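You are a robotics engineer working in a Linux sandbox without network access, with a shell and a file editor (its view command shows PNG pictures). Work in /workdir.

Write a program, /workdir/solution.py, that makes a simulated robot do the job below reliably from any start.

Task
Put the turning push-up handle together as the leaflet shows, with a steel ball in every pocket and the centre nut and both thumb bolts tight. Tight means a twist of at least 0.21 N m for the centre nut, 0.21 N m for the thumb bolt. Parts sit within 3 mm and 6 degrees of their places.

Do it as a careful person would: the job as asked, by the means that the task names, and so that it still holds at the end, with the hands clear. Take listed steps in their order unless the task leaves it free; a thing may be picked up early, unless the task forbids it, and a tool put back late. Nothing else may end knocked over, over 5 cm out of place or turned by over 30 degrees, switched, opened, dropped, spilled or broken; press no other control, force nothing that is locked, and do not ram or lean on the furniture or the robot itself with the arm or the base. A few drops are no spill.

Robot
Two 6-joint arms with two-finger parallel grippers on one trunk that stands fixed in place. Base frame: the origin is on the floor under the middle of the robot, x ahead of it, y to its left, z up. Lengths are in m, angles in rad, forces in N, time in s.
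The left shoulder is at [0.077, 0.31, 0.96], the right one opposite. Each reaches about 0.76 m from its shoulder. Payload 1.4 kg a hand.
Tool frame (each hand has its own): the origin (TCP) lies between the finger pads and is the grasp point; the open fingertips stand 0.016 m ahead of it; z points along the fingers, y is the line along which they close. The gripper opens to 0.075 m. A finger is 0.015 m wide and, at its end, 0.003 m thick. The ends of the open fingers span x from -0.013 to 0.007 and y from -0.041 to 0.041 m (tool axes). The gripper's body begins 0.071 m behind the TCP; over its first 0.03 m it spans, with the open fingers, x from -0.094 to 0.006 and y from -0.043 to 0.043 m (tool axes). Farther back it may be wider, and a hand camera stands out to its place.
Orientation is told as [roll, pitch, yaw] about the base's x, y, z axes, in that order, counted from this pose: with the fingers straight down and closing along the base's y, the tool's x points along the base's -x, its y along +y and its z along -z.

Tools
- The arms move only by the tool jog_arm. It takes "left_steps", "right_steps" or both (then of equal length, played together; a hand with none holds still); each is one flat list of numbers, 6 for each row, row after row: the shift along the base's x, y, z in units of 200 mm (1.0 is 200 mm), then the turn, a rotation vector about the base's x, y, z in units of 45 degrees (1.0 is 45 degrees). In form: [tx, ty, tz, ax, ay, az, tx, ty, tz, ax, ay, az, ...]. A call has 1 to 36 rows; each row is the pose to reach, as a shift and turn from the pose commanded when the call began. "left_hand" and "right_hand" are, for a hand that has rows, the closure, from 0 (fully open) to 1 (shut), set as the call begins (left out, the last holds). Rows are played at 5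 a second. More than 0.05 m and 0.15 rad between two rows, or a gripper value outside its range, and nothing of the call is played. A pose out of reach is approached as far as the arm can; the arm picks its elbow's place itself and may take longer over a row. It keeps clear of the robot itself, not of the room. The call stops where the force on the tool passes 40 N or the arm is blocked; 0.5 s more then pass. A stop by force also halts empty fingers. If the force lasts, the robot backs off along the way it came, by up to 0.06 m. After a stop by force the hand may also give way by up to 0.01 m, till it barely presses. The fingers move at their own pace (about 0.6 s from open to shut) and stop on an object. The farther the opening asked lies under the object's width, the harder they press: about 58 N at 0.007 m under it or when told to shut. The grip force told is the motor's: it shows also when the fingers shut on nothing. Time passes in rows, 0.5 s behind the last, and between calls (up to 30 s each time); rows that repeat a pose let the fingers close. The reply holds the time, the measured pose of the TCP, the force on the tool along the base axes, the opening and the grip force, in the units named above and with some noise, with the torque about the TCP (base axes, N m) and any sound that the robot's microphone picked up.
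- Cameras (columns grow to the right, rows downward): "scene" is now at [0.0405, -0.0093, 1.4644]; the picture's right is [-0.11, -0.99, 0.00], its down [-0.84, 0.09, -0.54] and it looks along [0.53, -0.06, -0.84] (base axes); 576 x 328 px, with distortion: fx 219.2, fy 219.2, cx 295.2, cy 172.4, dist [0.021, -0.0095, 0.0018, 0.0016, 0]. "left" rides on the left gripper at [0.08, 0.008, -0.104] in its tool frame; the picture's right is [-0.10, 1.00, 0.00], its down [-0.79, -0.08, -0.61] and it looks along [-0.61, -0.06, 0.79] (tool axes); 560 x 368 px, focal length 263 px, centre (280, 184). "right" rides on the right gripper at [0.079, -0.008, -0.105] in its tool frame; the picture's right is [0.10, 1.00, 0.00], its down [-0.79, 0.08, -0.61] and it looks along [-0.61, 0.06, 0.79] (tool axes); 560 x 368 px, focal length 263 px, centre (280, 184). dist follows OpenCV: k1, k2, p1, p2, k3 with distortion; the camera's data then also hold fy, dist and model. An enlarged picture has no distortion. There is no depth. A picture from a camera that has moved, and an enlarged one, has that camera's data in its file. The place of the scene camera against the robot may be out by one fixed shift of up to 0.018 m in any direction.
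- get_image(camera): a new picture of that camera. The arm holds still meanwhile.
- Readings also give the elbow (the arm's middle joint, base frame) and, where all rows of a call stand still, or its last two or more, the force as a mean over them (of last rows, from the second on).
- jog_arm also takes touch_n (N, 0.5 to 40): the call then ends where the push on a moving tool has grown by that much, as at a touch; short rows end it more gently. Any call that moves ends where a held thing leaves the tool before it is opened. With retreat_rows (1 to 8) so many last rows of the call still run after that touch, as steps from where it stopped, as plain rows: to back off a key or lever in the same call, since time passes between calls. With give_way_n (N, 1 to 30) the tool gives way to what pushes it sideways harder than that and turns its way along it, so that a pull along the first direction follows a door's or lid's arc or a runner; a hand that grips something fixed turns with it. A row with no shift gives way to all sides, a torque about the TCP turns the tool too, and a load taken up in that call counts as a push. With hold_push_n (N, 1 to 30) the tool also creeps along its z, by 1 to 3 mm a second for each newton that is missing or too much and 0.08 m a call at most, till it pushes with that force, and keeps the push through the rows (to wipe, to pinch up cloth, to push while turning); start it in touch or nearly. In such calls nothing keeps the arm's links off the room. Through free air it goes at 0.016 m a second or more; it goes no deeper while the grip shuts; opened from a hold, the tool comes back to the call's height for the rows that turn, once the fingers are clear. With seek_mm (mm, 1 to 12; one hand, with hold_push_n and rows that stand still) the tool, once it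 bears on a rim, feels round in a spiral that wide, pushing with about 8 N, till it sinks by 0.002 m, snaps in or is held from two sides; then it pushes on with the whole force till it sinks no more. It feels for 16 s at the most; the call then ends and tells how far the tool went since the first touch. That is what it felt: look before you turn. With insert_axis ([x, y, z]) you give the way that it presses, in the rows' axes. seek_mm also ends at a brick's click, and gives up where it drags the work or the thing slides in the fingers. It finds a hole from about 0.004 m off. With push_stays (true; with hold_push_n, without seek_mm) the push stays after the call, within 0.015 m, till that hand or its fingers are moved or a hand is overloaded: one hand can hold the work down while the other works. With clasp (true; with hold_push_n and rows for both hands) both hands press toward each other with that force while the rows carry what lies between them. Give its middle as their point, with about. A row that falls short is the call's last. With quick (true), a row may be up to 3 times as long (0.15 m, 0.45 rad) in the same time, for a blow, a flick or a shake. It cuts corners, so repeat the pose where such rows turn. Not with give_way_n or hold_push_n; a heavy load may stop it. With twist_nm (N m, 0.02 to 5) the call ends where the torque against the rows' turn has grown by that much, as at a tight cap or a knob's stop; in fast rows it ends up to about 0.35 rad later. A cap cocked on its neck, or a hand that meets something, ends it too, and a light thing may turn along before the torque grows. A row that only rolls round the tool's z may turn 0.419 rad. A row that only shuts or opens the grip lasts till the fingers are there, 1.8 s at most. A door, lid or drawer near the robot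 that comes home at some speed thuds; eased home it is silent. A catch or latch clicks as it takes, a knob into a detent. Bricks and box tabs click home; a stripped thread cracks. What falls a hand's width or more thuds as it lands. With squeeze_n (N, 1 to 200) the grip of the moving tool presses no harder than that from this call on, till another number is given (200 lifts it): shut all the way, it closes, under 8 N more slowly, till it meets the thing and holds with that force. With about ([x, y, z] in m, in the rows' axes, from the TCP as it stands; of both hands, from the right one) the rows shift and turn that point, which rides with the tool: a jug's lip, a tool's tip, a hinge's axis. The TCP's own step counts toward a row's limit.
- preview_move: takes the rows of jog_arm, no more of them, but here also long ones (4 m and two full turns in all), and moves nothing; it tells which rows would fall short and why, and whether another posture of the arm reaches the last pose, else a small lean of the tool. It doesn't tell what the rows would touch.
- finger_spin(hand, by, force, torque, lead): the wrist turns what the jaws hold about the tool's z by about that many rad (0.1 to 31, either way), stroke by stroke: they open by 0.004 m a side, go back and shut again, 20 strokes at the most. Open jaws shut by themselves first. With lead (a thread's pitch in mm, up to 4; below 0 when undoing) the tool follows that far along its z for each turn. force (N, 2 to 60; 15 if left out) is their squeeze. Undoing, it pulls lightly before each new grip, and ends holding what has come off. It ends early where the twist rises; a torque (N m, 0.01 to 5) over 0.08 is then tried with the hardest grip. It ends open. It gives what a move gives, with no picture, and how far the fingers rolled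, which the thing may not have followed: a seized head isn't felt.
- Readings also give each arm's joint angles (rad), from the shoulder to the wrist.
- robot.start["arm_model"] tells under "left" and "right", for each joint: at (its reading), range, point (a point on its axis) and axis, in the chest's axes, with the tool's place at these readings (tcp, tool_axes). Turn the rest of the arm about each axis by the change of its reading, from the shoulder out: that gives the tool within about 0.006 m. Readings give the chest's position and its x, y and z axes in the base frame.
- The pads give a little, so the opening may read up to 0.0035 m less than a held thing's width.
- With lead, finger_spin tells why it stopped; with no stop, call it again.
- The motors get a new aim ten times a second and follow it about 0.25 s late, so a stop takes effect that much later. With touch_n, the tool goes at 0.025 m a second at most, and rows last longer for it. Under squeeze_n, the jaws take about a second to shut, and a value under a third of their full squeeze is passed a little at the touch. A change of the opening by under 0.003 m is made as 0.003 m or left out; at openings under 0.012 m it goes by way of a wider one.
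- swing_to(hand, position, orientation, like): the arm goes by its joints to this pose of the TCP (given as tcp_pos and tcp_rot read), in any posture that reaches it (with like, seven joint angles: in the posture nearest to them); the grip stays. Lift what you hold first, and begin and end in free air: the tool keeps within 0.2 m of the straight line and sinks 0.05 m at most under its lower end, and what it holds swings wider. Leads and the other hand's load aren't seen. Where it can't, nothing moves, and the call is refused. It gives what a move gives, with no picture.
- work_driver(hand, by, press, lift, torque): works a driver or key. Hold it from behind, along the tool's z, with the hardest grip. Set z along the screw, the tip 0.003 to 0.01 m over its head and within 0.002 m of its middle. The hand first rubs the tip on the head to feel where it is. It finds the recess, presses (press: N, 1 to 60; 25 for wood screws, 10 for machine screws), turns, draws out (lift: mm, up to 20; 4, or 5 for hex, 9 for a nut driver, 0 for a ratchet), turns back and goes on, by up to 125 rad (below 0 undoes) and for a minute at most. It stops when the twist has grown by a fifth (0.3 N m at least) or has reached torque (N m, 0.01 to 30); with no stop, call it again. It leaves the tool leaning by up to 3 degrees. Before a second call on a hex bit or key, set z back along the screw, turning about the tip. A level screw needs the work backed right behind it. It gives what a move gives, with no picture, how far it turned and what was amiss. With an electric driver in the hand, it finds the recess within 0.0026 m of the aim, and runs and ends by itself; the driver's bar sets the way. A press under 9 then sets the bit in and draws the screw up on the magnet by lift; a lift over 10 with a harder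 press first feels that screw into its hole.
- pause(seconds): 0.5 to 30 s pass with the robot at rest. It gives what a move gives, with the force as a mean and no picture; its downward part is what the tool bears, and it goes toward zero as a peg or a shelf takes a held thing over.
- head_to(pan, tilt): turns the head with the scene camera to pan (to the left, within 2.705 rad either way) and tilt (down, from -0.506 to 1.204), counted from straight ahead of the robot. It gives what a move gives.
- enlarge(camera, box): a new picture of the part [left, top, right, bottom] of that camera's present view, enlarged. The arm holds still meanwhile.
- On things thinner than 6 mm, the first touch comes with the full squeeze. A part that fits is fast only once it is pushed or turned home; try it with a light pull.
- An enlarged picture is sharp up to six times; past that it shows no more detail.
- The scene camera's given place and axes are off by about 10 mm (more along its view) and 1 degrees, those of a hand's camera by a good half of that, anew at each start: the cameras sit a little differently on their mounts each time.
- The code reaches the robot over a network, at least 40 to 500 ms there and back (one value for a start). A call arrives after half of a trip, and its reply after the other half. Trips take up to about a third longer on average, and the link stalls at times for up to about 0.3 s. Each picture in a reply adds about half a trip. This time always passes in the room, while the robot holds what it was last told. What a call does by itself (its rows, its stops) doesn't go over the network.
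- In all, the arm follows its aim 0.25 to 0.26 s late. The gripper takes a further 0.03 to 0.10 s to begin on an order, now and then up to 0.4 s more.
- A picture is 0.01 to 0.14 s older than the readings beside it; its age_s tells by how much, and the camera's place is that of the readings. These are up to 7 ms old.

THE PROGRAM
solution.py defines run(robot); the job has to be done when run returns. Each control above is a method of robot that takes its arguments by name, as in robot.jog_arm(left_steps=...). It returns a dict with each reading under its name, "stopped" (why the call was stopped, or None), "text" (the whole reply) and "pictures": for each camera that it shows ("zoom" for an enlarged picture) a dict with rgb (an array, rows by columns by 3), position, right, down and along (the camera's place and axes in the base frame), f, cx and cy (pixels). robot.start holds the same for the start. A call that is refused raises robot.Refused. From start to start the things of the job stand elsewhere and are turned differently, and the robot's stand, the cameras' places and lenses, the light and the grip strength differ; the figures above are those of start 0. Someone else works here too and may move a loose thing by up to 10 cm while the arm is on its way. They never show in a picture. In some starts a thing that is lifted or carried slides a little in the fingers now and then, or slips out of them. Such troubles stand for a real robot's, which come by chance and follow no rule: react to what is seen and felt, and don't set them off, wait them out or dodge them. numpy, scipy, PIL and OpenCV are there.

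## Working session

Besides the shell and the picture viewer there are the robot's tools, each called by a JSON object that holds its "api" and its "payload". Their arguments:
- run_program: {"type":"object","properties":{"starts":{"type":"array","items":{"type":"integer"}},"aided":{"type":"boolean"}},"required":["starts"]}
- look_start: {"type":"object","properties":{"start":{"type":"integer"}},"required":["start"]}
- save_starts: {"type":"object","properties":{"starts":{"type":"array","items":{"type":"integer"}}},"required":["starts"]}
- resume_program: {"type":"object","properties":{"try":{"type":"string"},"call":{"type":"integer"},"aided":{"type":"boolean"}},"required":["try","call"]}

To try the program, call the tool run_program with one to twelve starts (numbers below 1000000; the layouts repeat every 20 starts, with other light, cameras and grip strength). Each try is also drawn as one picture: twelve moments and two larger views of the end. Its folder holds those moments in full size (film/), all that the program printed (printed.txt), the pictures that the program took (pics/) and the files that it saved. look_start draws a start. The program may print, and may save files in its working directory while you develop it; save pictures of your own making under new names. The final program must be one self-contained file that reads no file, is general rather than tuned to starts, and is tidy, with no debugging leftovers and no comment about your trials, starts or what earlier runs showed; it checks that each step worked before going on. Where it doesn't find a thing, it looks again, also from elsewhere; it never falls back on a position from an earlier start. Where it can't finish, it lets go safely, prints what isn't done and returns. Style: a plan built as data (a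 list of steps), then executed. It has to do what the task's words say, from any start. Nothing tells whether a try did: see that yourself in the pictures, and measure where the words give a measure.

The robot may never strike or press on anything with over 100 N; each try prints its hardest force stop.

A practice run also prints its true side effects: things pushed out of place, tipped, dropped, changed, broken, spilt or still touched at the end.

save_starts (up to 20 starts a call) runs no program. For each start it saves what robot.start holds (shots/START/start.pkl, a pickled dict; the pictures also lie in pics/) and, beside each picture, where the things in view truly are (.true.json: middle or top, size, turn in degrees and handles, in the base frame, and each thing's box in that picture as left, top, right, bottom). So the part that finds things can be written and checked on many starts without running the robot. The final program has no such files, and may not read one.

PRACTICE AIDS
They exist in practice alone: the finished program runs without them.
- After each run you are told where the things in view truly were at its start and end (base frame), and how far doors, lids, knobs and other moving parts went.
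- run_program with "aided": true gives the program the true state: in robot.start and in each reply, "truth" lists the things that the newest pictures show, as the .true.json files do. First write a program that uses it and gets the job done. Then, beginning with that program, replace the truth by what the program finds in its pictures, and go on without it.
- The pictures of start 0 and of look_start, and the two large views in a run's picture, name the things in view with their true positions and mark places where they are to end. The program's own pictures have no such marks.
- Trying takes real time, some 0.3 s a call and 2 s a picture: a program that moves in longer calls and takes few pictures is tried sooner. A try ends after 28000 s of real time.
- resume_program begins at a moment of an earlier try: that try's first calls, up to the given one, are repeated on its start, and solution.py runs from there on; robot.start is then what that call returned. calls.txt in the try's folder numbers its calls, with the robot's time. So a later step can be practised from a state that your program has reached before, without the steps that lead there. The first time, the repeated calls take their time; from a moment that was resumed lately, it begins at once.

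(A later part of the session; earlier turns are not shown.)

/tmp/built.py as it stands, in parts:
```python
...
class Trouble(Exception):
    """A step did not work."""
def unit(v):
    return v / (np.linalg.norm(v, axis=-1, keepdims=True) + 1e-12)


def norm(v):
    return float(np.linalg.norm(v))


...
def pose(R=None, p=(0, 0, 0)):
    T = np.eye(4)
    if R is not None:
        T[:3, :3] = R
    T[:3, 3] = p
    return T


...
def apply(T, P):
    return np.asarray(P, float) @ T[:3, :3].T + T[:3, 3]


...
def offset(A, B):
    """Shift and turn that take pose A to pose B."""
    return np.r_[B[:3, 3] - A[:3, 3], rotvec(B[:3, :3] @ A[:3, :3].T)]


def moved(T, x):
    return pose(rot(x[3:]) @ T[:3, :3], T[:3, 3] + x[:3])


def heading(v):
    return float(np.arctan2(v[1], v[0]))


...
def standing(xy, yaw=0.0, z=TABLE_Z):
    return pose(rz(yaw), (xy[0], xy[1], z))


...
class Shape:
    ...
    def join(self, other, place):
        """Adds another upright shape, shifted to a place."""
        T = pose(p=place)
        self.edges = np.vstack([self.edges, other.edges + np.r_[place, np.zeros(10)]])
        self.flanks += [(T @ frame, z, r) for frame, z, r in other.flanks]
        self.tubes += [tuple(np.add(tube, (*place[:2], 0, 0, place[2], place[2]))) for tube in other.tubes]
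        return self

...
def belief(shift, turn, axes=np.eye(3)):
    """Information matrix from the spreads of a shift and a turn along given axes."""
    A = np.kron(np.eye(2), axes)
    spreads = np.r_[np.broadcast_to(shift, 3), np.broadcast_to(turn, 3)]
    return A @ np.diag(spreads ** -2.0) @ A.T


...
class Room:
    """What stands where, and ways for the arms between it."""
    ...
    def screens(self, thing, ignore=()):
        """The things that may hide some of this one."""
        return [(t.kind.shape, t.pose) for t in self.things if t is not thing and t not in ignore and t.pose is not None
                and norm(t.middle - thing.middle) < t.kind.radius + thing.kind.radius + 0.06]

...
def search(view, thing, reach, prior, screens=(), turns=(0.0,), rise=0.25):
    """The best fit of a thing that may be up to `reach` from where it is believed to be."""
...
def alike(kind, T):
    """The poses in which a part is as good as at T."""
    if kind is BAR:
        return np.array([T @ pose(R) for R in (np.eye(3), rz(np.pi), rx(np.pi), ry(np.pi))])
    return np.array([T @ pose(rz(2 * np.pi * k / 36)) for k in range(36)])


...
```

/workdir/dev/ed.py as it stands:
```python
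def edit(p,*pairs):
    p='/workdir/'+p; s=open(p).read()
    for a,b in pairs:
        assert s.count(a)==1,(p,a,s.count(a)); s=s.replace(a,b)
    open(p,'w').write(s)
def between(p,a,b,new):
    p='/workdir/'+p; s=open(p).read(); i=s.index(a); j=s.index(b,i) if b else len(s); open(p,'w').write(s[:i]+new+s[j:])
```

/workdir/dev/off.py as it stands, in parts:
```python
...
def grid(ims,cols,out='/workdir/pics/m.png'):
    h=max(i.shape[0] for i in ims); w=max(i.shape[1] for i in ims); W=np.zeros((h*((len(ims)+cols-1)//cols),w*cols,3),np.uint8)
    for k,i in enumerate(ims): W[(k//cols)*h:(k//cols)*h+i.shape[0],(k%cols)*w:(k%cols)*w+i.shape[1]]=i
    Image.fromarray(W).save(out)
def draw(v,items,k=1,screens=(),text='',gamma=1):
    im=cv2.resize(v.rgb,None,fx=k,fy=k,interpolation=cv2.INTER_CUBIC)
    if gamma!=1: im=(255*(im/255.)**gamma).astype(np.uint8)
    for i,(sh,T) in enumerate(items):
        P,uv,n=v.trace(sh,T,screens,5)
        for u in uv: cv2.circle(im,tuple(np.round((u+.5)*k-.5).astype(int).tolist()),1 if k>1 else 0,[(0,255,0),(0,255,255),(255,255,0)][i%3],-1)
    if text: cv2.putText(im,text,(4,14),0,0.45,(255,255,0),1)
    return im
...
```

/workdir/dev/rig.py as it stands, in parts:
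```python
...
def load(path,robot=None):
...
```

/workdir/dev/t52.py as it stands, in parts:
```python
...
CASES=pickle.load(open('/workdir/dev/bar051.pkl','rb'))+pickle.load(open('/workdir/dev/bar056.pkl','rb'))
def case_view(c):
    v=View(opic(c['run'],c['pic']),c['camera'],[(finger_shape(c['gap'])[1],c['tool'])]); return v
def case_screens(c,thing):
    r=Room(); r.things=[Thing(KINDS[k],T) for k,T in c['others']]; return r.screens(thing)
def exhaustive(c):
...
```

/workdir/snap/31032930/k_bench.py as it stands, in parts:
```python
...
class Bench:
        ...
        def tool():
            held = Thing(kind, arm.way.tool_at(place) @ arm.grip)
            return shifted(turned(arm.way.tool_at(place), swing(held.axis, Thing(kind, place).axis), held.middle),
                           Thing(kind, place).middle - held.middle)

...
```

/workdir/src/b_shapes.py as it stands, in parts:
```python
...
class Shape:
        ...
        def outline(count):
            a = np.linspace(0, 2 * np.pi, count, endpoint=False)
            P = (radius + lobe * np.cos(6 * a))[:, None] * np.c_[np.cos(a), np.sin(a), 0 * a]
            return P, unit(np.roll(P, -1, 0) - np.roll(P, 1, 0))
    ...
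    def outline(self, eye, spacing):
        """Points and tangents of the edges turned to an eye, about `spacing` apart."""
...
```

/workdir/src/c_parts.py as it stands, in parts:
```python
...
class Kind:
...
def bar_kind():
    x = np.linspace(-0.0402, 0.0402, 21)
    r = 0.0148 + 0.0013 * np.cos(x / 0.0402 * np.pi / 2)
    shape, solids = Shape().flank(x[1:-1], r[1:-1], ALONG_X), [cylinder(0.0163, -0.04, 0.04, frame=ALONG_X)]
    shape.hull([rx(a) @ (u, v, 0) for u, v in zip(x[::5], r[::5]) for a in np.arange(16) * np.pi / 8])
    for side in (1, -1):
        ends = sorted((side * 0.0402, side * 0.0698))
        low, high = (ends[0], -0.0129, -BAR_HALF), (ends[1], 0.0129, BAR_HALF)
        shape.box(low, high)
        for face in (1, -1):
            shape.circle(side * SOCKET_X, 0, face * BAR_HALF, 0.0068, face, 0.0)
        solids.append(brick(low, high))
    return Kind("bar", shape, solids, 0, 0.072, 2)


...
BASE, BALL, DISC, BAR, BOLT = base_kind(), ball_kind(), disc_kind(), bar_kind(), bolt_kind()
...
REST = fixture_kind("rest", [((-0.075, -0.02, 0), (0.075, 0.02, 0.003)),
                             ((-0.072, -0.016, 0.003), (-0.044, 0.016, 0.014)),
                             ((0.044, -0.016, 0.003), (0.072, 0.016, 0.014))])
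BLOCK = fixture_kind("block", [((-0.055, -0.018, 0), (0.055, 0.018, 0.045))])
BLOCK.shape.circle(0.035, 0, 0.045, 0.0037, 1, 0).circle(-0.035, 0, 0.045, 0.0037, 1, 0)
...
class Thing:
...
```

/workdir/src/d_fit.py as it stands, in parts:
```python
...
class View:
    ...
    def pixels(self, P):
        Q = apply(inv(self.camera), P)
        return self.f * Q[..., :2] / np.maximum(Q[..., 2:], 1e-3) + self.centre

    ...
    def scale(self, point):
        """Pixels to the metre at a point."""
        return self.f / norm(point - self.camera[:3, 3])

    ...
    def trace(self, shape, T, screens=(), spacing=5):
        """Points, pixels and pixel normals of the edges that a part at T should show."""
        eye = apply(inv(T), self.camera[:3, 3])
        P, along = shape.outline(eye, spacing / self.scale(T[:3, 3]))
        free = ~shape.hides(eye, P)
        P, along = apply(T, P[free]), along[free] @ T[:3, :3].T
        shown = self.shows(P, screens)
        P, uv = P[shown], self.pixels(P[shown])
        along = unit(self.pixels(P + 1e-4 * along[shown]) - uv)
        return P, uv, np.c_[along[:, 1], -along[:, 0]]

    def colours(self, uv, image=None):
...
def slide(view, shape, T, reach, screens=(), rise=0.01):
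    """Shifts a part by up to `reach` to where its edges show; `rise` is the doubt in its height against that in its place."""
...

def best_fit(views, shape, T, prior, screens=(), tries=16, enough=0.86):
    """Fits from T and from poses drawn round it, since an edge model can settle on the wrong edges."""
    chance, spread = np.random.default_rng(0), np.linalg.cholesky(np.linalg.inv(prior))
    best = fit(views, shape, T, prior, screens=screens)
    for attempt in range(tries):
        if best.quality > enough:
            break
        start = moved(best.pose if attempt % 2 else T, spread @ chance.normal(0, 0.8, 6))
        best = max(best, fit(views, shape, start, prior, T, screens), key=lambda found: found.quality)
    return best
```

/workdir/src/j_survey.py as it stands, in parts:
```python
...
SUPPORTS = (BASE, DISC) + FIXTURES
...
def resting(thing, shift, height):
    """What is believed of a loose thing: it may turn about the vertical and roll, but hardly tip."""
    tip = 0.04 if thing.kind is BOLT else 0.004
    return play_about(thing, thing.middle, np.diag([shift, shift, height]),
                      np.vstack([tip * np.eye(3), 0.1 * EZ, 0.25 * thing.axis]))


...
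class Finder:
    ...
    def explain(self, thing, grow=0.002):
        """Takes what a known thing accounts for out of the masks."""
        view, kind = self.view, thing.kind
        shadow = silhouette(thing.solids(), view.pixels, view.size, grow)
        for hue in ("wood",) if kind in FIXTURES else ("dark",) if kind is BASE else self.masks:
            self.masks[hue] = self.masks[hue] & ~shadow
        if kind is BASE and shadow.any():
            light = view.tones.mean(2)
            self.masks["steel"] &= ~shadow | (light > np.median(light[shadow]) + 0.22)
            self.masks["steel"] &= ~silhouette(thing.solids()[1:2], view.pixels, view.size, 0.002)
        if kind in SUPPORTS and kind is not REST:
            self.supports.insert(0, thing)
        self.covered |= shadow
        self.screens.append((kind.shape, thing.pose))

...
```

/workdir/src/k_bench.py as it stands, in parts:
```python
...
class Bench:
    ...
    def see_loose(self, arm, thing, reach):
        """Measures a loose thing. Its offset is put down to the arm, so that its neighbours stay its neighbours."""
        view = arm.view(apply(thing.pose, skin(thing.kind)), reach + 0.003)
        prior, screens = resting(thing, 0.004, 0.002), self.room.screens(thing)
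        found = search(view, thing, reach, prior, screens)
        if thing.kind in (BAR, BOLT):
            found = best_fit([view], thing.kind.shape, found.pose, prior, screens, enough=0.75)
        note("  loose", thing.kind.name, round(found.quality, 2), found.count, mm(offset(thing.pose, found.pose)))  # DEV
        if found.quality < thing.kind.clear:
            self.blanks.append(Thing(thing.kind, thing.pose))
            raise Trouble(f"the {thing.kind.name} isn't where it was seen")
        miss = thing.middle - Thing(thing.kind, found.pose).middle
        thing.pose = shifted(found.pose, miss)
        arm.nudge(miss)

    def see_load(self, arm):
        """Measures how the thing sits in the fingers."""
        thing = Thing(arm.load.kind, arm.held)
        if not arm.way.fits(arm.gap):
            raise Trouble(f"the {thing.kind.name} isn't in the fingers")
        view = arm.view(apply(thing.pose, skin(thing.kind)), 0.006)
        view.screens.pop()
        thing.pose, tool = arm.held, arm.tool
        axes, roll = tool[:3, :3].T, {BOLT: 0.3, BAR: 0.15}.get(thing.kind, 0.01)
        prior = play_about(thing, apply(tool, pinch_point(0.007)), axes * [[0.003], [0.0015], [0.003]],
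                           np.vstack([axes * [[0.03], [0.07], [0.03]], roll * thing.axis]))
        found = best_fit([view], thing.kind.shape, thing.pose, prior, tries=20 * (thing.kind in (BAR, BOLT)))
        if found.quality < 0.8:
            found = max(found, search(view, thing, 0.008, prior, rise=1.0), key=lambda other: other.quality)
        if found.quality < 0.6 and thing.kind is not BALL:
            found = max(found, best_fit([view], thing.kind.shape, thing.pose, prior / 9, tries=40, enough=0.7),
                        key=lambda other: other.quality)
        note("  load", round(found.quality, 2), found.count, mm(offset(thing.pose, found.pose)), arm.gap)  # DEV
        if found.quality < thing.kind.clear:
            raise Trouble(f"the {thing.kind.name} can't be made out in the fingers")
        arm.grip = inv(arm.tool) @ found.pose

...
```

View /workdir/pics/m.png

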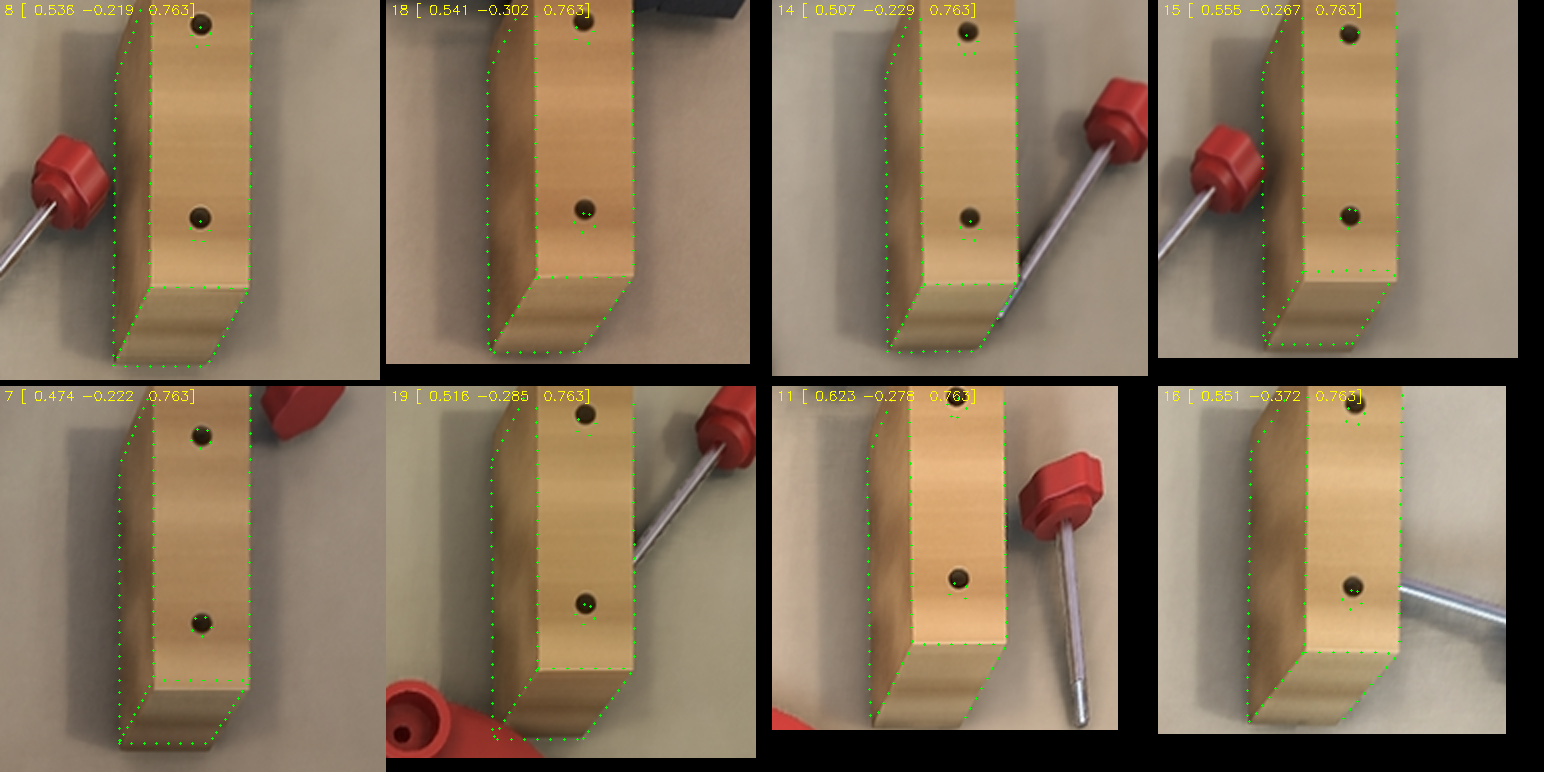

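```bash
cd /workdir; export OMP_NUM_THREADS=1; cat > /tmp/e2.py <<'E'
exec(open('/workdir/dev/ed.py').read())
edit('src/c_parts.py',("[((-0.055, -0.018, 0), (0.055, 0.018, 0.045))]","[((-0.06, -0.018, 0), (0.06, 0.018, 0.045))]"))
edit('src/j_survey.py',
("""it may turn about the vertical and roll, but hardly tip.\"\"\"
    tip = 0.04 if thing.kind is BOLT else 0.004
""","""it may turn about the vertical and roll, but only some kinds tip.\"\"\"
    tip = {BOLT: 0.04, BAR: 0.06}.get(thing.kind, 0.004)
"""),
("if kind in SUPPORTS and kind is not REST:","if kind in SUPPORTS and kind not in (REST, BLOCK):"))
edit('src/d_fit.py',
("""def best_fit(views, shape, T, prior, screens=(), tries=16, enough=0.86):
""","""def best_fit(views, shape, T, prior, screens=(), tries=16, enough=0.86, reach=0.0):
"""),
("""chance.normal(0, 0.8, 6))
""","""chance.normal(0, 0.8, 6))
        if reach and attempt % 4 < 3:
            start, _ = slide(views[0], shape, start, reach, screens, 1.0)
"""))
E
python /tmp/e2.py; cat > dev/t55.py <<'E'
exec(open('/workdir/dev/t52.py').read())
B={}
for k in (0,1): B.update(pickle.load(open(f'/workdir/dev/bar_best{k}.pkl','rb')))
t0=time.time(); qs=[]
for i,(T,q) in sorted(B.items()):
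    c=CASES[i]
    if q<.3: continue
    v=case_view(c); thing=Thing(BAR,c['pose']); sc=case_screens(c,thing); prior=resting(thing,.004,.002)
    f=search(v,thing,c['reach'],prior,sc); f=best_fit([v],BAR.shape,f.pose,prior,sc,60,.88,.008); qs.append(f.quality)
    F=min(alike(BAR,f.pose),key=lambda A:norm(offset(T,A)[3:])); x=offset(T,F)
    if f.quality<.88 or norm(x[:3])>.003 or norm(x[3:])>.06: print(c['run'][1:3],c['run'][9:],c['n'],c['reach'],round(q,2),round(f.quality,2),mm(x))
print(len(qs),time.time()-t0)
E
python dev/t55.py
```

```text
51 4 650 0.018 0.64 0.91 [   2.5   -0.1   -1.3 -907.5  -40.6   10.4]
51 4 653 0.005 0.7 0.91 [   -1.1    -0.1    -0.  -1012.5     7.2   -19.3]
51 6 681 0.018 0.76 0.86 [  4.4   2.7   0.4 -33.7  21.7  -4.7]
51 11 681 0.018 0.66 0.76 [ 0.1  0.  -0.1 -2.1 -2.9  0. ]
56 7 1056 0.005 0.71 0.9 [ 4.1 -2.9 -0.5 40.4  4.7  8.4]
56 8 594 0.018 0.97 0.38 [ -28.5  -43.8    4.2 -133.9 -384.7  -15.8]
56 8 731 0.005 0.85 0.87 [-0.1 -0.1 -0.1 -0.9  0.5  0.8]
56 11 686 0.018 0.65 0.72 [ 0.2  0.2 -0.   6.   4.8  1.1]
56 14 637 0.018 0.89 0.71 [-1.5  0.5  0.2 15.6  2.8  1.5]
56 14 640 0.005 0.54 0.51 [-4.6  1.4  0.7 26.  -4.6  0.1]
56 15 736 0.005 0.72 0.71 [ -1.6   0.7   0.2  29.2 -13.2  -4.8]
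56 18 637 0.018 0.96 0.41 [-35.3  42.   46.1 -23.7 -76.4  18.8]
56 18 659 0.018 0.98 0.45 [   6.2   66.8   -2.6   37.4 -268.4   95.8]
83 28.93708348274231
```

```bash
cd /workdir; export OMP_NUM_THREADS=1; cat > dev/t56.py <<'E'
exec(open('/workdir/dev/t52.py').read())
ims=[]
for i,c in enumerate(CASES):
    if (c['run'],c['n']) not in [('056_start14',637),('056_start14',640),('056_start15',736),('056_start7',1056)]: continue
    v=case_view(c); thing=Thing(BAR,c['pose']); sc=case_screens(c,thing); prior=resting(thing,.004,.002)
    f=search(v,thing,c['reach'],prior,sc); f=best_fit([v],BAR.shape,f.pose,prior,sc,60,.88,.008)
    ims.append(draw(v,[(BAR.shape,f.pose)],screens=sc,gamma=.5,text=f"{c['run']} {c['n']} {f.quality:.2f} {mm(offset(thing.pose,f.pose))}"))
grid(ims,2)
t0=time.time()
for i,c in enumerate(CASES):
    if c['what']!='load': continue
    v=case_view(c); T=c['found']; f0=fit([v],BAR.shape,T,belief(.002,.03))
    if f0.quality<.85:
        v,f,sc,P=exhaustive(c); print(c['run'][1:3],c['run'][9:],c['n'],round(f0.quality,2),f0.count,round(f.quality,2),f.count,mm(offset(T,min(alike(BAR,f.pose),key=lambda A:norm(offset(T,A)[3:])))))
E
python dev/t56.py
```

```text
51 2 653 0.82 273 0.82 273 [ 0.   0.  -0.   0.7 -0.8 -0.1]
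51 5 615 0.82 311 0.81 311 [-0.   0.   0.   0.   0.1 -0.1]
51 5 618 0.83 308 0.84 309 [-0.8 -0.7  0.2 -0.2  9.4 -3.1]
51 5 630 0.81 313 0.82 311 [0.1 0.2 0.  2.2 7.1 0.7]
51 5 640 0.81 325 0.81 325 [ 0.  0. -0.  0.  0.  0.]
56 0 672 0.84 305 0.84 305 [-0.  -0.   0.  -0.1 -0.  -0. ]
56 7 743 0.84 335 0.85 335 [-0.  -0.   0.  -1.6 -0.2  0. ]
56 7 792 0.84 342 0.85 341 [-0.  -0.   0.  -1.6 -0.2 -0. ]
56 7 830 0.84 341 0.86 342 [ 0.   0.  -0.   0.3 -0.1  0. ]
56 7 878 0.85 342 0.86 342 [-0.  -0.   0.  -0.9 -0.1  0. ]
56 7 892 0.85 343 0.86 342 [-0.  -0.   0.  -1.5 -0.2 -0. ]
56 7 906 0.84 341 0.86 340 [-0.  -0.   0.  -7.9 -1.1  0.1]
56 7 909 0.84 341 0.86 341 [-0.  -0.   0.  -5.1 -0.7  0.1]
56 7 964 0.85 340 0.85 339 [ 0.  0. -0.  0.  0. -0.]
56 7 1021 0.84 340 0.85 340 [-0.  -0.   0.  -0.4 -0.   0. ]
56 7 1025 0.85 332 0.86 330 [-0.  -0.   0.  -6.9 -0.7  0.1]
56 14 673 0.31 286 0.86 259 [  5.    1.7   2.8 -14.7  93.6   7.6]
56 15 721 0.77 322 0.87 261 [-2.2  1.  -6.4 39.4 88.2 -6.9]
56 15 745 0.57 314 0.68 315 [   4.8   -2.3   -0.3  439.3 -184.2  -34.1]
56 15 747 0.58 300 0.87 279 [  9.4   1.9  -0.4 847.2 185.9 -23. ]
56 15 761 0.6 305 0.59 311 [ 0.3  0.1 -0.  13.6  1.5 -0.5]
56 15 770 0.58 302 0.6 281 [  7.    1.2  -0.  -45.9  17.   -4. ]
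56 15 787 0.56 95 0.55 321 [ -5.2  -2.4  -2.  949.9 136.9 -70.4]
56 15 791 0.63 135 0.56 162 [  -8.2   -2.3   -5.1  727.6   58.9 -187.6]
56 15 795 0.56 228 0.53 67 [  -5.2    4.    -7.   984.6  246.1 -241.1]
56 19 702 0.83 374 0.85 374 [-0.  -0.   0.  -0.3  0.2  0.2]
```

View /workdir/pics/m.png

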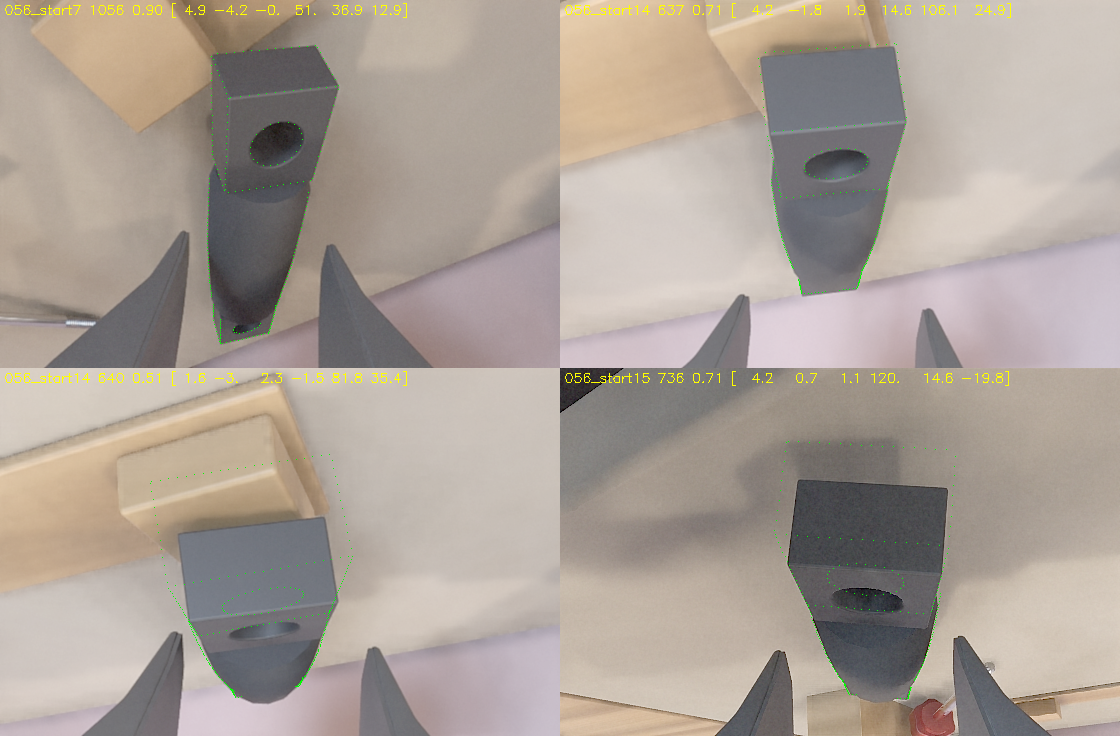

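```bash
cd /workdir; export OMP_NUM_THREADS=1; sed -n 1,24p src/b_shapes.py; grep -h "part bar" runs/051_start*/log.txt runs/056_start*/log.txt | awk '{print $3}' | sort -n | head -30 | tr '\n' ' '
```

```text
# ---------------------------------------------------------------- edge models

GRAIN = 0.0004


class Shape:
    """A part's edges, for fitting to pictures, and its solids, for what they hide."""

    def __init__(self):
        self.edges = np.zeros((0, 13))  # point, tangent, two face normals, outline-only flag
        self.flanks = []                # surfaces of revolution: frame, heights, radii
        self.tubes = []                 # x, y, inner and outer radius, bottom, top
        self.hulls = []                 # convex solids as half-spaces
        self.sphere = None

    def edge(self, P, tangent, n1, n2, outline_only=False):
        columns = [np.broadcast_to(c, P.shape) for c in (P, tangent, n1, n2)]
        self.edges = np.vstack([self.edges, np.c_[np.hstack(columns), np.full(len(P), outline_only)]])
        return self

    def line(self, a, b, n1=(0, 0, 0), n2=(0, 0, 0), outline_only=False):
        a, b = np.array(a, float), np.array(b, float)
        count = max(3, int(norm(b - a) / GRAIN))
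        P = a + np.outer((np.arange(count) + 0.5) / count, b - a)
0.16 0.21 0.22 0.22 0.23 0.23 0.24 0.26 0.26 0.26 0.27 0.27 0.28 0.28 0.28 0.28 0.29 0.29 0.29 0.3 0.3 0.31 0.31 0.31 0.31 0.31 0.32 0.32 0.32 0.32 
```

```bash
cd /workdir; export OMP_NUM_THREADS=1; grep -h "part bar" runs/056_start*/log.txt | awk '{print $3}' | sort -n | tr '\n' ' '; echo; cat > /tmp/e3.py <<'E'
exec(open('/workdir/dev/ed.py').read())
edit('src/b_shapes.py',("""        self.sphere = None

""","""        self.sphere = None
        self.end_on = False             # whether it is often seen so foreshortened that its edge points bunch up

"""))
edit('src/c_parts.py',("""    return Kind("bar", shape, solids, 0, 0.072, 2)""","""    shape.end_on = True
    return Kind("bar", shape, solids, 0, 0.072, 2)"""))
edit('src/d_fit.py',("""        eye = apply(inv(T), self.camera[:3, 3])
        P, along = shape.outline(eye, spacing / self.scale(T[:3, 3]))
""","""        eye, scale = apply(inv(T), self.camera[:3, 3]), self.scale(T[:3, 3]) * (1 + 0.6 * shape.end_on)
        P, along = shape.outline(eye, spacing / scale)
"""),
("""        along = unit(self.pixels(P + 1e-4 * along[shown]) - uv)
        return P, uv, np.c_[along[:, 1], -along[:, 0]]
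""","""        along = (self.pixels(P + 1e-4 * along[shown]) - uv) / (1e-4 * scale)
        kept = np.arange(len(P)) * 0.618 % 1 < np.linalg.norm(along, axis=1) if shape.end_on else slice(None)
        return P[kept], uv[kept], unit(np.c_[along[:, 1], -along[:, 0]])[kept]
"""))
E
python /tmp/e3.py; python dev/t55.py; python dev/t56.py
```

```text
0.22 0.23 0.23 0.26 0.26 0.27 0.28 0.29 0.3 0.3 0.31 0.31 0.32 0.33 0.37 0.38 0.39 0.41 0.41 0.41 0.43 0.45 0.46 0.57 0.64 0.68 0.69 0.7 0.71 0.71 0.73 0.73 0.74 0.75 0.75 0.79 0.8 0.8 0.8 0.81 0.82 0.82 0.82 0.82 0.84 0.84 0.85 0.85 0.85 0.86 0.87 0.87 0.87 0.87 0.87 0.87 0.88 0.88 0.88 0.88 0.88 0.88 0.88 0.88 0.89 0.89 0.9 0.9 0.9 0.9 0.9 0.9 0.9 0.9 0.9 0.9 0.91 0.91 0.91 0.91 0.91 0.91 0.91 0.91 0.92 0.92 0.92 0.92 0.92 0.92 0.92 0.92 0.93 0.93 0.93 0.93 0.93 0.93 0.93 0.93 0.93 0.93 0.93 0.93 0.93 0.93 0.93 0.93 0.93 0.93 0.94 0.94 0.94 0.94 0.94 0.94 0.94 0.94 0.94 0.94 0.94 0.94 0.94 0.94 0.94 0.94 0.95 0.95 0.95 0.95 0.95 0.95 0.96 0.96 0.96 0.96 0.96 0.96 0.97 0.97 0.97 0.97 0.97 0.97 0.97 0.97 0.97 0.98 0.98 0.98 0.98 0.98 0.98 0.99 
51 4 650 0.018 0.64 0.9 [   2.4   -0.1   -1.3 -908.7  -40.4   11. ]
51 4 653 0.005 0.7 0.91 [   -1.2    -0.      0.  -1011.6     7.8   -19. ]
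51 6 681 0.018 0.76 0.77 [  4.5   2.7   0.3 -32.6  22.1  -4.3]
51 11 681 0.018 0.66 0.63 [ 0.4  0.3 -0.1  2.5  1.2 -0.2]
51 11 683 0.005 0.94 0.74 [  1.2  -4.2  -0.1   2.4   7.6 132.1]
56 7 1056 0.005 0.71 0.88 [ 4.1 -2.9 -0.4 40.4  4.3  8.8]
56 8 594 0.018 0.97 0.3 [ -29.5  -46.4    2.8 -143.3 -147.9  -52.3]
56 8 616 0.018 0.97 0.7 [  3.5   6.1  -1.1  22.2 -14.9 -11.9]
56 8 640 0.018 0.9 0.57 [  8.1  10.7  -2.7  15.6 -26.9  33. ]
56 8 706 0.018 0.97 0.57 [  8.3  13.2  -3.3  57.4 -30.9   4.3]
56 8 728 0.018 0.96 0.64 [  7.1  11.6  -2.6  33.9 -18.6   1.2]
56 11 686 0.018 0.65 0.58 [-0.4 -0.4 -0.6 19.   0.4  3.3]
56 14 637 0.018 0.89 0.85 [-0.2  0.   0.1  0.7 -0.2 -0.4]
56 14 640 0.005 0.54 0.65 [  2.1   0.1   1.3  80.1  17.9 -20.7]
56 14 662 0.018 0.97 0.55 [  -6.5    2.    -5.4  -38.  -103.4    6.4]
56 15 736 0.005 0.72 0.95 [  6.7  -3.   -0.2  28.1 -10.3  -4.4]
56 18 637 0.018 0.96 0.42 [ -36.6   29.2   42.6    2.8 -112.6  -20. ]
56 18 659 0.018 0.98 0.47 [   6.5   66.    -2.4   32.3 -322.3   98. ]
83 25.66478443145752
51 2 653 0.8 308 0.81 308 [ 0.   0.   0.2  5.2 -2.2 -0.3]
51 4 661 0.8 434 0.84 195 [   4.     0.7   -8.5 -106.9   26.4  -54.4]
51 5 615 0.83 212 0.83 213 [  0.1  -0.1   0.6 -10.3  -3.5   1.6]
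51 5 618 0.79 212 0.8 210 [-0.5  0.5  1.  17.4 -3.9 10. ]
51 5 630 0.75 214 0.79 211 [-0.4  0.5  0.9 12.5 -8.   9. ]
51 5 640 0.79 226 0.81 227 [-0.5  0.4  0.7  9.2 -6.8  9.6]
51 5 656 0.79 221 0.82 218 [-0.6  0.6  1.  13.9 -7.8 11.4]
51 8 780 0.78 257 0.86 257 [  0.   -0.4  -1.  -53.4 -41.1  -0.2]
51 8 782 0.82 253 0.9 260 [ 0.  -0.1 -0.4  8.1 33.6 -4.3]
51 11 691 0.76 364 0.93 263 [  1.   -0.2 -12.9 -34.1 176.   -6.8]
56 0 672 0.84 240 0.88 234 [ 0.1  0.1  0.4  5.2 -6.8 -1. ]
56 7 674 0.81 246 0.82 245 [ 0.  -0.   0.1  1.3 -1.6 -0.6]
56 7 685 0.82 245 0.88 246 [ 0.1 -0.   0.1  1.1 -1.9 -0.6]
56 7 691 0.82 246 0.9 247 [ 0.1 -0.   0.1  0.5 -1.9 -0.5]
56 7 739 0.84 245 0.9 246 [ 0.1  0.   0.2  4.5 -3.  -0.5]
56 7 743 0.82 246 0.91 245 [ 0.1 -0.   0.2  2.1 -3.4 -1.1]
56 7 753 0.81 246 0.88 244 [ 0.  -0.1  0.1 -0.4 -2.  -1. ]
56 7 759 0.82 245 0.89 244 [ 0.1 -0.   0.1  3.  -2.1 -0.7]
56 7 792 0.82 247 0.84 244 [ 0.1  0.   0.2  4.3 -5.  -0.6]
56 7 808 0.82 243 0.86 241 [ 0.1  0.   0.1  1.7 -2.7 -0.4]
56 7 812 0.82 241 0.89 241 [ 0.1 -0.1  0.2  2.7 -4.5 -1.7]
56 7 823 0.8 242 0.87 242 [ 0.1 -0.   0.1  2.2 -1.9 -0.6]
56 7 830 0.81 244 0.85 241 [  0.2  -0.4   0.8   0.5 -14.3  -7.1]
56 7 878 0.81 242 0.85 242 [ 0.1  0.   0.1  2.9 -1.9 -0.4]
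56 7 882 0.81 240 0.86 241 [ 0.1 -0.   0.2  2.5 -3.3 -0.7]
56 7 892 0.82 241 0.87 242 [ 0.1 -0.   0.1  3.  -1.6 -0.6]
56 7 899 0.81 242 0.86 241 [ 0.1  0.   0.1  2.2 -2.2 -0.5]
56 7 906 0.81 242 0.83 241 [  0.2  -0.5   0.8   2.4 -13.6  -7.8]
56 7 909 0.82 240 0.86 240 [ 0.1 -0.   0.1  2.2 -1.6 -0.8]
56 7 934 0.8 240 0.85 239 [ 0.1  0.   0.   6.8 -0.3 -0.5]
56 7 950 0.82 240 0.84 238 [ 0.1 -0.   0.   1.6 -1.2 -0.6]
56 7 954 0.81 238 0.86 235 [ 0.1 -0.   0.1  1.6 -1.9 -0.9]
56 7 964 0.82 243 0.84 237 [ 0.1  0.   0.   3.4 -1.4 -0.4]
56 7 971 0.81 243 0.86 237 [ 0.1  0.   0.   2.7 -1.1 -0.5]
56 7 1008 0.84 241 0.87 237 [ 0.1 -0.   0.1  4.8 -0.8 -0.7]
56 7 1015 0.81 240 0.86 238 [ 0.1 -0.   0.   2.6 -0.9 -0.6]
56 7 1021 0.81 240 0.83 238 [  0.2  -0.7   0.9   0.  -15.  -11.3]
56 7 1025 0.82 235 0.83 235 [ 0.1  0.   0.1  6.7 -2.6 -0.8]
56 7 1028 0.81 235 0.83 234 [ 0.1 -0.1  0.1  0.2 -2.9 -0.1]
56 7 1090 0.83 344 0.87 344 [ 0.1 -0.   0.4  0.9 -8.7 -1.1]
56 11 699 0.81 362 0.87 362 [-0.6 -0.2  0.5 -1.5 -5.2 -4.6]
56 14 673 0.23 201 0.83 180 [  4.7   1.6   3.4 -15.8  86.4   5.9]
56 15 721 0.83 353 0.86 351 [-2.5  2.2  0.2  3.5  3.5  5. ]
56 15 745 0.36 220 0.85 202 [  11.6   -6.    -0.2  481.4 -216.5  -45.1]
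56 15 747 0.34 203 0.87 198 [  9.3   1.8  -0.2 845.8 182.9 -22.6]
56 15 761 0.34 210 0.47 191 [  -0.2   -0.7    8.4 -165.8  -26.    -1.6]
56 15 770 0.36 206 0.48 180 [   0.8   -1.6    8.8 -170.8  -32.     9.3]
56 15 787 0.42 104 0.49 133 [ -10.7   -3.8    3.9  691.6  140.1 -103.8]
56 15 791 0.6 84 0.64 370 [ -21.3   24.2   -8.6 1101.1  235.2 -202.3]
56 15 795 0.5 257 0.51 133 [  -5.6    4.    -6.7  979.8  242.2 -237. ]
56 19 702 0.76 306 0.86 307 [  0.2  -0.    0.1 -11.9  -5.   -1.6]
```

```bash
cd /workdir; export OMP_NUM_THREADS=1; grep -h -B2 -A2 "part bar 0.[2-6]" runs/056_start{0,16,17}/log.txt | cut -c1-110 | head -50; cat > dev/t57.py <<'E'
exec(open('/workdir/dev/t52.py').read())
B={}
for k in (0,1): B.update(pickle.load(open(f'/workdir/dev/bar_best{k}.pkl','rb')))
def bf(view,shape,T,prior,screens,rounds,per,top,enough,reach,rise):
    chance, spread = np.random.default_rng(0), np.linalg.cholesky(np.linalg.inv(prior))
    best=fit([view],shape,T,prior,screens=screens)
    for r in range(rounds):
        if best.quality>enough: break
        st=sorted((slide(view,shape,moved(best.pose if k%2 and r else T,spread@chance.normal(0,1.0,6)),reach,screens,rise) for k in range(per)),key=lambda s:-s[1])[:top]
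        best=max([best]+[fit([view],shape,S,prior,T,screens) for S,_ in st],key=lambda f:f.quality)
    return best
def variants(v,thing,c,sc,prior,name):
    if name=='a':
        f=search(v,thing,c['reach'],prior,sc); return best_fit([v],BAR.shape,f.pose,prior,sc,60,.88,.008)
    if name=='b': return bf(v,BAR.shape,thing.pose,prior,sc,12,8,2,.88,c['reach'],.25)
    if name=='c': return bf(v,BAR.shape,thing.pose,prior,sc,40,3,1,.88,c['reach'],.25)
    if name=='d': return bf(v,BAR.shape,thing.pose,prior,sc,60,1,1,.88,c['reach'],.25)
BAR.shape.end_on=bool(int(sys.argv[1]))
for name in sys.argv[2]:
    t0=time.time(); bad=[]; n=0; rng=np.random.default_rng(1)
    for i,(T,q) in sorted(B.items()):
        c=CASES[i]
        if q<.88 or norm((T-c['pose'])[:3,3])>.02: continue
        P=standing(T[:2,3]+rng.normal(0,.003 if c['reach']>.01 else .0015,2),heading(T[:3,0])+rng.normal(0,.04),T[2,3]+rng.normal(0,.0015))@pose(rx(np.arctan2(T[2,1],T[2,2])+rng.normal(0,.22)))
        v=case_view(c); thing=Thing(BAR,P); sc=case_screens(c,thing); prior=resting(thing,.004,.002)
        f=variants(v,thing,c,sc,prior,name); n+=1
        x=offset(T,min(alike(BAR,f.pose),key=lambda A:norm(offset(T,A)[3:])))
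        if norm(x[:3])>.004 or norm(x[3:])>.07: bad.append(round(f.quality,2))
    print(sys.argv[1],name,n,len(bad),bad,round(time.time()-t0))
E
(python dev/t57.py 0 abcd > /tmp/o0 &); python dev/t57.py 1 abcd; sleep 20; cat /tmp/o0
```

```text
  part bolt 0.75 181 [ 0.2 -0.9 -0.1  4.2 -0.3 -0.7]
  stroke 21 59 [-0.5  0.6 -1. ] 0.1 0.0277
  part bar 0.41 109 [ -2.5  -1.7  -1.5   0.3   0.  -13.6]
  part bar 0.94 103 [  -3.2    4.1   -0.5   -0.     1.2 -103.6]
  TRUTH base[0,0,27] bush[-1,0,25] disc[-1,0,41] bar[-2,-2,108] upright[-49,-28,75] upright[46,27,75] nut[0,0,
--
   wrench 11 0.44 -26.0 [-0.2  1.8 -2.4] [-2.7  2.4 10.6]
  stroke 26 26 [-0.7  3.9 -1. ] 0.04 0.0274
  part bar 0.26 151 [ 0.9  3.7  1.  -0.2  0.2 -5.2]
  part bar 0.9 132 [   5.3  -12.3    0.1    0.4    1.3 -253. ]
  TRUTH base[0,0,27] bush[-1,1,25] disc[-1,0,41] bar[-1,-1,108] upright[-54,-16,75] upright[52,14,76] nut[0,0,
--
   wrench 9 0.31 -21.5 [-3.1 -1.8 -2.9] [ 2.  -3.6 11.2]
  stroke 5 22 [-0.3 -3.7 -0.8] -0.02 0.0281
  part bar 0.3 140 [ 6.8  3.   0.3  0.1  0.3 -9.1]
  part bar 0.97 108 [  -1.4    4.6   -0.3    0.9   -0.4 -135.1]
  TRUTH base[0,0,27] bush[-1,0,25] disc[-1,0,41] bar[-1,0,108] upright[-56,-8,76] upright[53,8,75] nut[0,0,46]
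--
  part bolt 0.77 201 [-0.5  0.1  0.1 -1.1  1.1 -1.6]
  stroke 21 60 [ 0.3 -0.2 -0.3] 0.05 0.028
  part bar 0.37 165 [  1.5  -0.1  -0.5   0.1  -0.2 -14.1]
  part bar 0.82 145 [   3.    -5.7    0.3   -0.3    0.6 -108.4]
  TRUTH base[0,0,27] bush[0,0,25] disc[0,0,41] bar[0,0,108] upright[53,13,75] upright[-53,-14,75] nut[0,0,46] 
--
   wrench 8 0.38 -18.1 [-3.   1.  -3.4] [ 0.2 -5.4 10.4]
  stroke 28 18 [-0.8 -0.2 -0.7] 0.05 0.027
  part bar 0.23 124 [ 3.3  7.9  1.5  0.1 -0.2  4.5]
  part bar 0.57 138 [   6.7   15.     0.3   -0.2    0.9 -262. ]
  TRUTH base[0,0,27] bush[0,0,25] disc[0,0,41] bar[0,1,108] upright[55,-1,75] upright[-54,2,75] nut[0,0,46] bo
STEP 24 tighten the first bolt @call 1249 t=3233
--
   wrench 12 0.36 -28.5 [ 0.3 -1.5 -2.3] [ 1.9  5.5 12.4]
  stroke 5 28 [ 1.6  1.1 -0.2] 0.05 0.027
  part bar 0.31 166 [ 6.2 -6.8 -0.2 -0.1  0.1  0.8]
  part bar 0.91 134 [   0.5   -5.9   -0.6    0.5   -0.2 -147.2]
  TRUTH base[0,0,27] bush[1,0,25] disc[0,-1,41] bar[0,-1,108] upright[54,-11,75] upright[-53,8,75] nut[0,0,46]
--
  part bolt 0.85 176 [-0.5  0.4 -0.5  0.4 -2.3  3.7]
  stroke 21 59 [ 0.9 -0.7 -0.3] 0.05 0.0278
  part bar 0.43 126 [ 1.2 -0.4 -0.3  0.   0.  -0.6]
  part bar 0.86 135 [   4.9   -7.1    0.    -0.7    1.  -124.8]
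  TRUTH base[0,0,27] bush[0,-1,25] disc[-1,-1,41] bar[0,-2,108] upright[-51,-23,75] upright[50,21,75] nut[0,0,
--
   wrench 14 0.37 -32.7 [ 0.   0.8 -3. ] [-0.8  4.8 10.7]
  stroke 5 33 [-0.4  3.4 -0. ] -0.01 0.0273
  part bar 0.32 132 [ 1.5 -7.6 -0.1  0.1  0.1 -6.2]
  part bar 0.8 136 [   1.8   -5.5   -1.6    0.2   -0.4 -143.6]
  TRUTH base[0,0,27] bush[0,-1,25] disc[-1,-1,41] bar[-1,-2,108] upright[-55,-9,75] upright[54,6,75] nut[0,0,4
1 a 70 2 [0.74, 0.62] 13
1 b 70 1 [0.73] 8
1 c 70 1 [0.77] 9
1 d 70 2 [0.58, 0.71] 11
0 a 70 0 [] 11
0 b 70 0 [] 8
0 c 70 0 [] 7
0 d 70 1 [0.65] 12
```

```bash
cd /workdir; export OMP_NUM_THREADS=1; cp snap/31161344/b_shapes.py src/; cp snap/31161344/d_fit.py src/; sed -i '/shape.end_on = True/d' src/c_parts.py; for k in bolt upright nut bush disc ball; do echo -n "$k: "; grep -h "loose $k" runs/051_start*/log.txt runs/056_start*/log.txt | awk '{print $3}' | sort -n | awk '{a[NR]=$1} END{printf "n=%d ",NR; for(i=1;i<=12;i++) printf "%s ",a[i]; print "| q25",a[int(NR/4)],"med",a[int(NR/2)]}'; done; (SRC=/workdir/snap/31161344 timeout 570 python dev/replay.py 056 '[18,19]' bolt056a.pkl 0 2 7 11 12 > /tmp/r1.txt 2>&1 &) ; SRC=/workdir/snap/31161344 timeout 570 python dev/replay.py 056 '[18,19]' bolt056b.pkl 14 16 17 19 2>&1 | tr '\n' ';'; cat /tmp/r1.txt | tr '\n' ';'
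```

```text
bolt: n=142 0.51 0.52 0.54 0.56 0.64 0.67 0.68 0.69 0.69 0.7 0.71 0.72 | q25 0.79 med 0.86
upright: n=92 0.64 0.68 0.69 0.71 0.71 0.72 0.74 0.74 0.74 0.75 0.75 0.75 | q25 0.78 med 0.82
nut: n=46 0.82 0.84 0.84 0.85 0.86 0.86 0.86 0.86 0.86 0.87 0.87 0.88 | q25 0.87 med 0.93
bush: n=52 0.09 0.11 0.29 0.78 0.8 0.82 0.83 0.85 0.86 0.86 0.86 0.87 | q25 0.87 med 0.9
disc: n=48 0.88 0.89 0.89 0.9 0.91 0.91 0.91 0.91 0.91 0.92 0.92 0.92 | q25 0.92 med 0.94
ball: n=302 0.0 0.0 0.0 0.0 0.46 0.55 0.56 0.56 0.58 0.58 0.6 0.61 | q25 0.79 med 0.84
14 17;16 36;17 49;19 73;0 16;2 32;7 50;11 68;
```

```bash
cd /workdir; export OMP_NUM_THREADS=1; cat > /tmp/e4.py <<'E'
exec(open('/workdir/dev/ed.py').read())
edit('src/d_fit.py',
("""def best_fit(views, shape, T, prior, screens=(), tries=16, enough=0.86):
    \"\"\"Fits from T and from poses drawn round it, since an edge model can settle on the wrong edges.\"\"\"
""","""def best_fit(views, shape, T, prior, screens=(), tries=16, enough=0.86, reach=0.0):
    \"\"\"Fits from T and from poses drawn round it, since an edge model can settle on the wrong edges.
    With a `reach`, these are first slid to where their edges show.\"\"\"
"""),
("""        start = moved(best.pose if attempt % 2 else T, spread @ chance.normal(0, 0.8, 6))
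""","""        start, *others = (moved(best.pose if attempt % 2 else T, spread @ chance.normal(0, 0.9, 6)) for _ in range(3))
        if reach and attempt % 3 < 2:
            start, _ = max((slide(views[0], shape, S, reach, screens, 0.25) for S in [start] + others), key=lambda S: S[1])
"""))
edit('src/k_bench.py',
("""            found = best_fit([view], thing.kind.shape, found.pose, prior, screens, enough=0.75)
""","""            found = best_fit([view], thing.kind.shape, found.pose, prior, screens, 45, 0.87, reach)
"""),
("""        found = best_fit([view], thing.kind.shape, thing.pose, prior, tries=20 * (thing.kind in (BAR, BOLT)))
""","""        found = best_fit([view], thing.kind.shape, thing.pose, prior, tries=20 * (thing.kind in (BAR, BOLT)))
"""))
E
python /tmp/e4.py; sleep 30; cat > dev/t58.py <<'E'
exec(open('/workdir/dev/t52.py').read())
import types
class FakeArm:
    def __init__(s,c,v): s.c=c; s.v=v; s.gap=c['gap']; s.tool=c['tool']; s.grip=inv(s.tool)@c['pose']; s.load=Thing(KINDS[c['kind']],None); s.way=types.SimpleNamespace(fits=lambda g:True)
    held=property(lambda s:s.tool@s.grip)
    def view(s,*a): return s.v
    def nudge(s,m): pass
notes=[]
def note(*a): notes.append(a)
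def runcase(c):
    v=case_view(c); b=object.__new__(Bench); b.room=Room(); b.blanks=[]; b.room.things=[Thing(KINDS[k],T if k!='block' else T@pose(p=(.005*np.sign(T[0,0]),0,0))) for k,T in c['others']]; a=FakeArm(c,v); notes.clear()
    thing=Thing(KINDS[c['kind']],c['pose'])
    try:
        if c['what']=='loose': b.see_loose(a,thing,c['reach'])
        else: v.screens.append(None); b.see_load(a)
    except Trouble: pass
    return [x for x in notes[-1] if isinstance(x,float)][0]
if 't58' in sys.argv[0]:
  cs=sum((pickle.load(open(f'/workdir/dev/{f}.pkl','rb')) for f in sys.argv[1:]),[]); t0=time.time()
  for what in ('loose','load'):
    print(what,' '.join(f"{c['run'][9:]}/{c['n']}:{q:.2f}" for c in cs if c['what']==what for q in [runcase(c)] if q<.8),round(time.time()-t0))
E
(SRC=/workdir/snap/31161344 python dev/t58.py bolt056a bolt056b > /tmp/o0 2>&1 &); python dev/t58.py bolt056a bolt056b; cat /tmp/o0; python dev/t58.py bar051 bar056
```

```text
loose 0/758:0.78 0/780:0.76 14/729:0.77 14/753:0.76 14/786:0.68 14/788:0.73 17/687:0.76 19/780:0.77 30
load 2/700:0.79 7/1125:0.77 7/1132:0.78 14/799:0.77 14/831:0.78 16/788:0.77 19/811:0.71 19/858:0.77 19/923:0.79 42
loose 0/758:0.77 0/780:0.74 2/744:0.79 2/746:0.69 11/949:0.76 14/729:0.77 14/750:0.78 14/753:0.72 14/786:0.67 14/788:0.70 16/777:0.52 16/779:0.54 17/687:0.64 17/706:0.79 19/780:0.77 7
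load 0/790:0.79 2/700:0.79 7/1125:0.77 7/1132:0.78 14/831:0.77 16/788:0.77 19/811:0.69 19/858:0.79 19/923:0.78 18
loose 8/686:0.73 8/594:0.39 14/640:0.63 15/736:0.72 18/637:0.44 18/659:0.49 18/684:0.13 18/711:0.21 18/736:0.12 18/765:0.24 18/794:0.19 25
load 14/673:0.50 15/721:0.78 15/745:0.60 15/747:0.56 15/761:0.61 15/770:0.60 15/787:0.52 15/791:0.65 15/795:0.61 46
```

```bash
cd /workdir; export OMP_NUM_THREADS=1; cat > /tmp/e5.py <<'E'
exec(open('/workdir/dev/ed.py').read())
between('src/k_bench.py',"        if found.quality < 0.6 and thing.kind is not BALL:","        note(\"  load\"",
"""        least = thing.kind.clear + 0.17 * (thing.kind is BAR)    # the bar's long flanks fit many a wrong pose
        if found.quality < max(0.6, least + 0.1) and thing.kind is not BALL:
            wider = best_fit([view], thing.kind.shape, thing.pose, prior / 9, (), 60, least + 0.15, 0.008)
            found = max(found, wider, key=lambda other: other.quality)
""")
edit('src/k_bench.py',
("""        if found.quality < thing.kind.clear:
            raise Trouble(f"the {thing.kind.name} can't be made out""","""        if found.quality < least:
            raise Trouble(f"the {thing.kind.name} can't be made out"""))
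E
python /tmp/e5.py; grep -n "def see_load" -A26 src/k_bench.py; python dev/t58.py bar056; cat dev/ed.py
```

```text
129:    def see_load(self, arm):
130-        """Measures how the thing sits in the fingers."""
131-        thing = Thing(arm.load.kind, arm.held)
132-        if not arm.way.fits(arm.gap):
133-            raise Trouble(f"the {thing.kind.name} isn't in the fingers")
134-        view = arm.view(apply(thing.pose, skin(thing.kind)), 0.006)
135-        view.screens.pop()
136-        thing.pose, tool = arm.held, arm.tool
137-        axes, roll = tool[:3, :3].T, {BOLT: 0.3, BAR: 0.15}.get(thing.kind, 0.01)
138-        prior = play_about(thing, apply(tool, pinch_point(0.007)), axes * [[0.003], [0.0015], [0.003]],
139-                           np.vstack([axes * [[0.03], [0.07], [0.03]], roll * thing.axis]))
140-        found = best_fit([view], thing.kind.shape, thing.pose, prior, tries=20 * (thing.kind in (BAR, BOLT)))
141-        if found.quality < 0.8:
142-            found = max(found, search(view, thing, 0.008, prior, rise=1.0), key=lambda other: other.quality)
143-        least = thing.kind.clear + 0.17 * (thing.kind is BAR)    # the bar's long flanks fit many a wrong pose
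144-        if found.quality < max(0.6, least + 0.1) and thing.kind is not BALL:
145-            wider = best_fit([view], thing.kind.shape, thing.pose, prior / 9, (), 60, least + 0.15, 0.008)
146-            found = max(found, wider, key=lambda other: other.quality)
147-        note("  load", round(found.quality, 2), found.count, mm(offset(thing.pose, found.pose)), arm.gap)  # DEV
148-        if found.quality < least:
149-            raise Trouble(f"the {thing.kind.name} can't be made out in the fingers")
150-        arm.grip = inv(arm.tool) @ found.pose
151-
152-    def measure(self, arm, part, points=None, turn=0.02, reach=0.006, turns=(0.0,), rise=0.25):
153-        """Fits a part of the handle near where it should be."""
154-        points = apply(part.pose, skin(part.kind)) if points is None else points
155-        view, screens = arm.view(points, reach + 0.002), self.room.screens(part)
loose 8/594:0.39 14/640:0.63 15/736:0.72 18/637:0.44 18/659:0.49 18/684:0.13 18/711:0.21 18/736:0.12 18/765:0.24 18/794:0.19 20
load 15/721:0.78 15/745:0.75 15/747:0.67 15/761:0.68 15/770:0.65 15/787:0.63 15/791:0.75 15/795:0.61 42
def edit(p,*pairs):
    p='/workdir/'+p; s=open(p).read()
    for a,b in pairs:
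        assert s.count(a)==1,(p,a,s.count(a)); s=s.replace(a,b)
    open(p,'w').write(s)
def between(p,a,b,new):
    p='/workdir/'+p; s=open(p).read(); i=s.index(a); j=s.index(b,i) if b else len(s); open(p,'w').write(s[:i]+new+s[j:])
```

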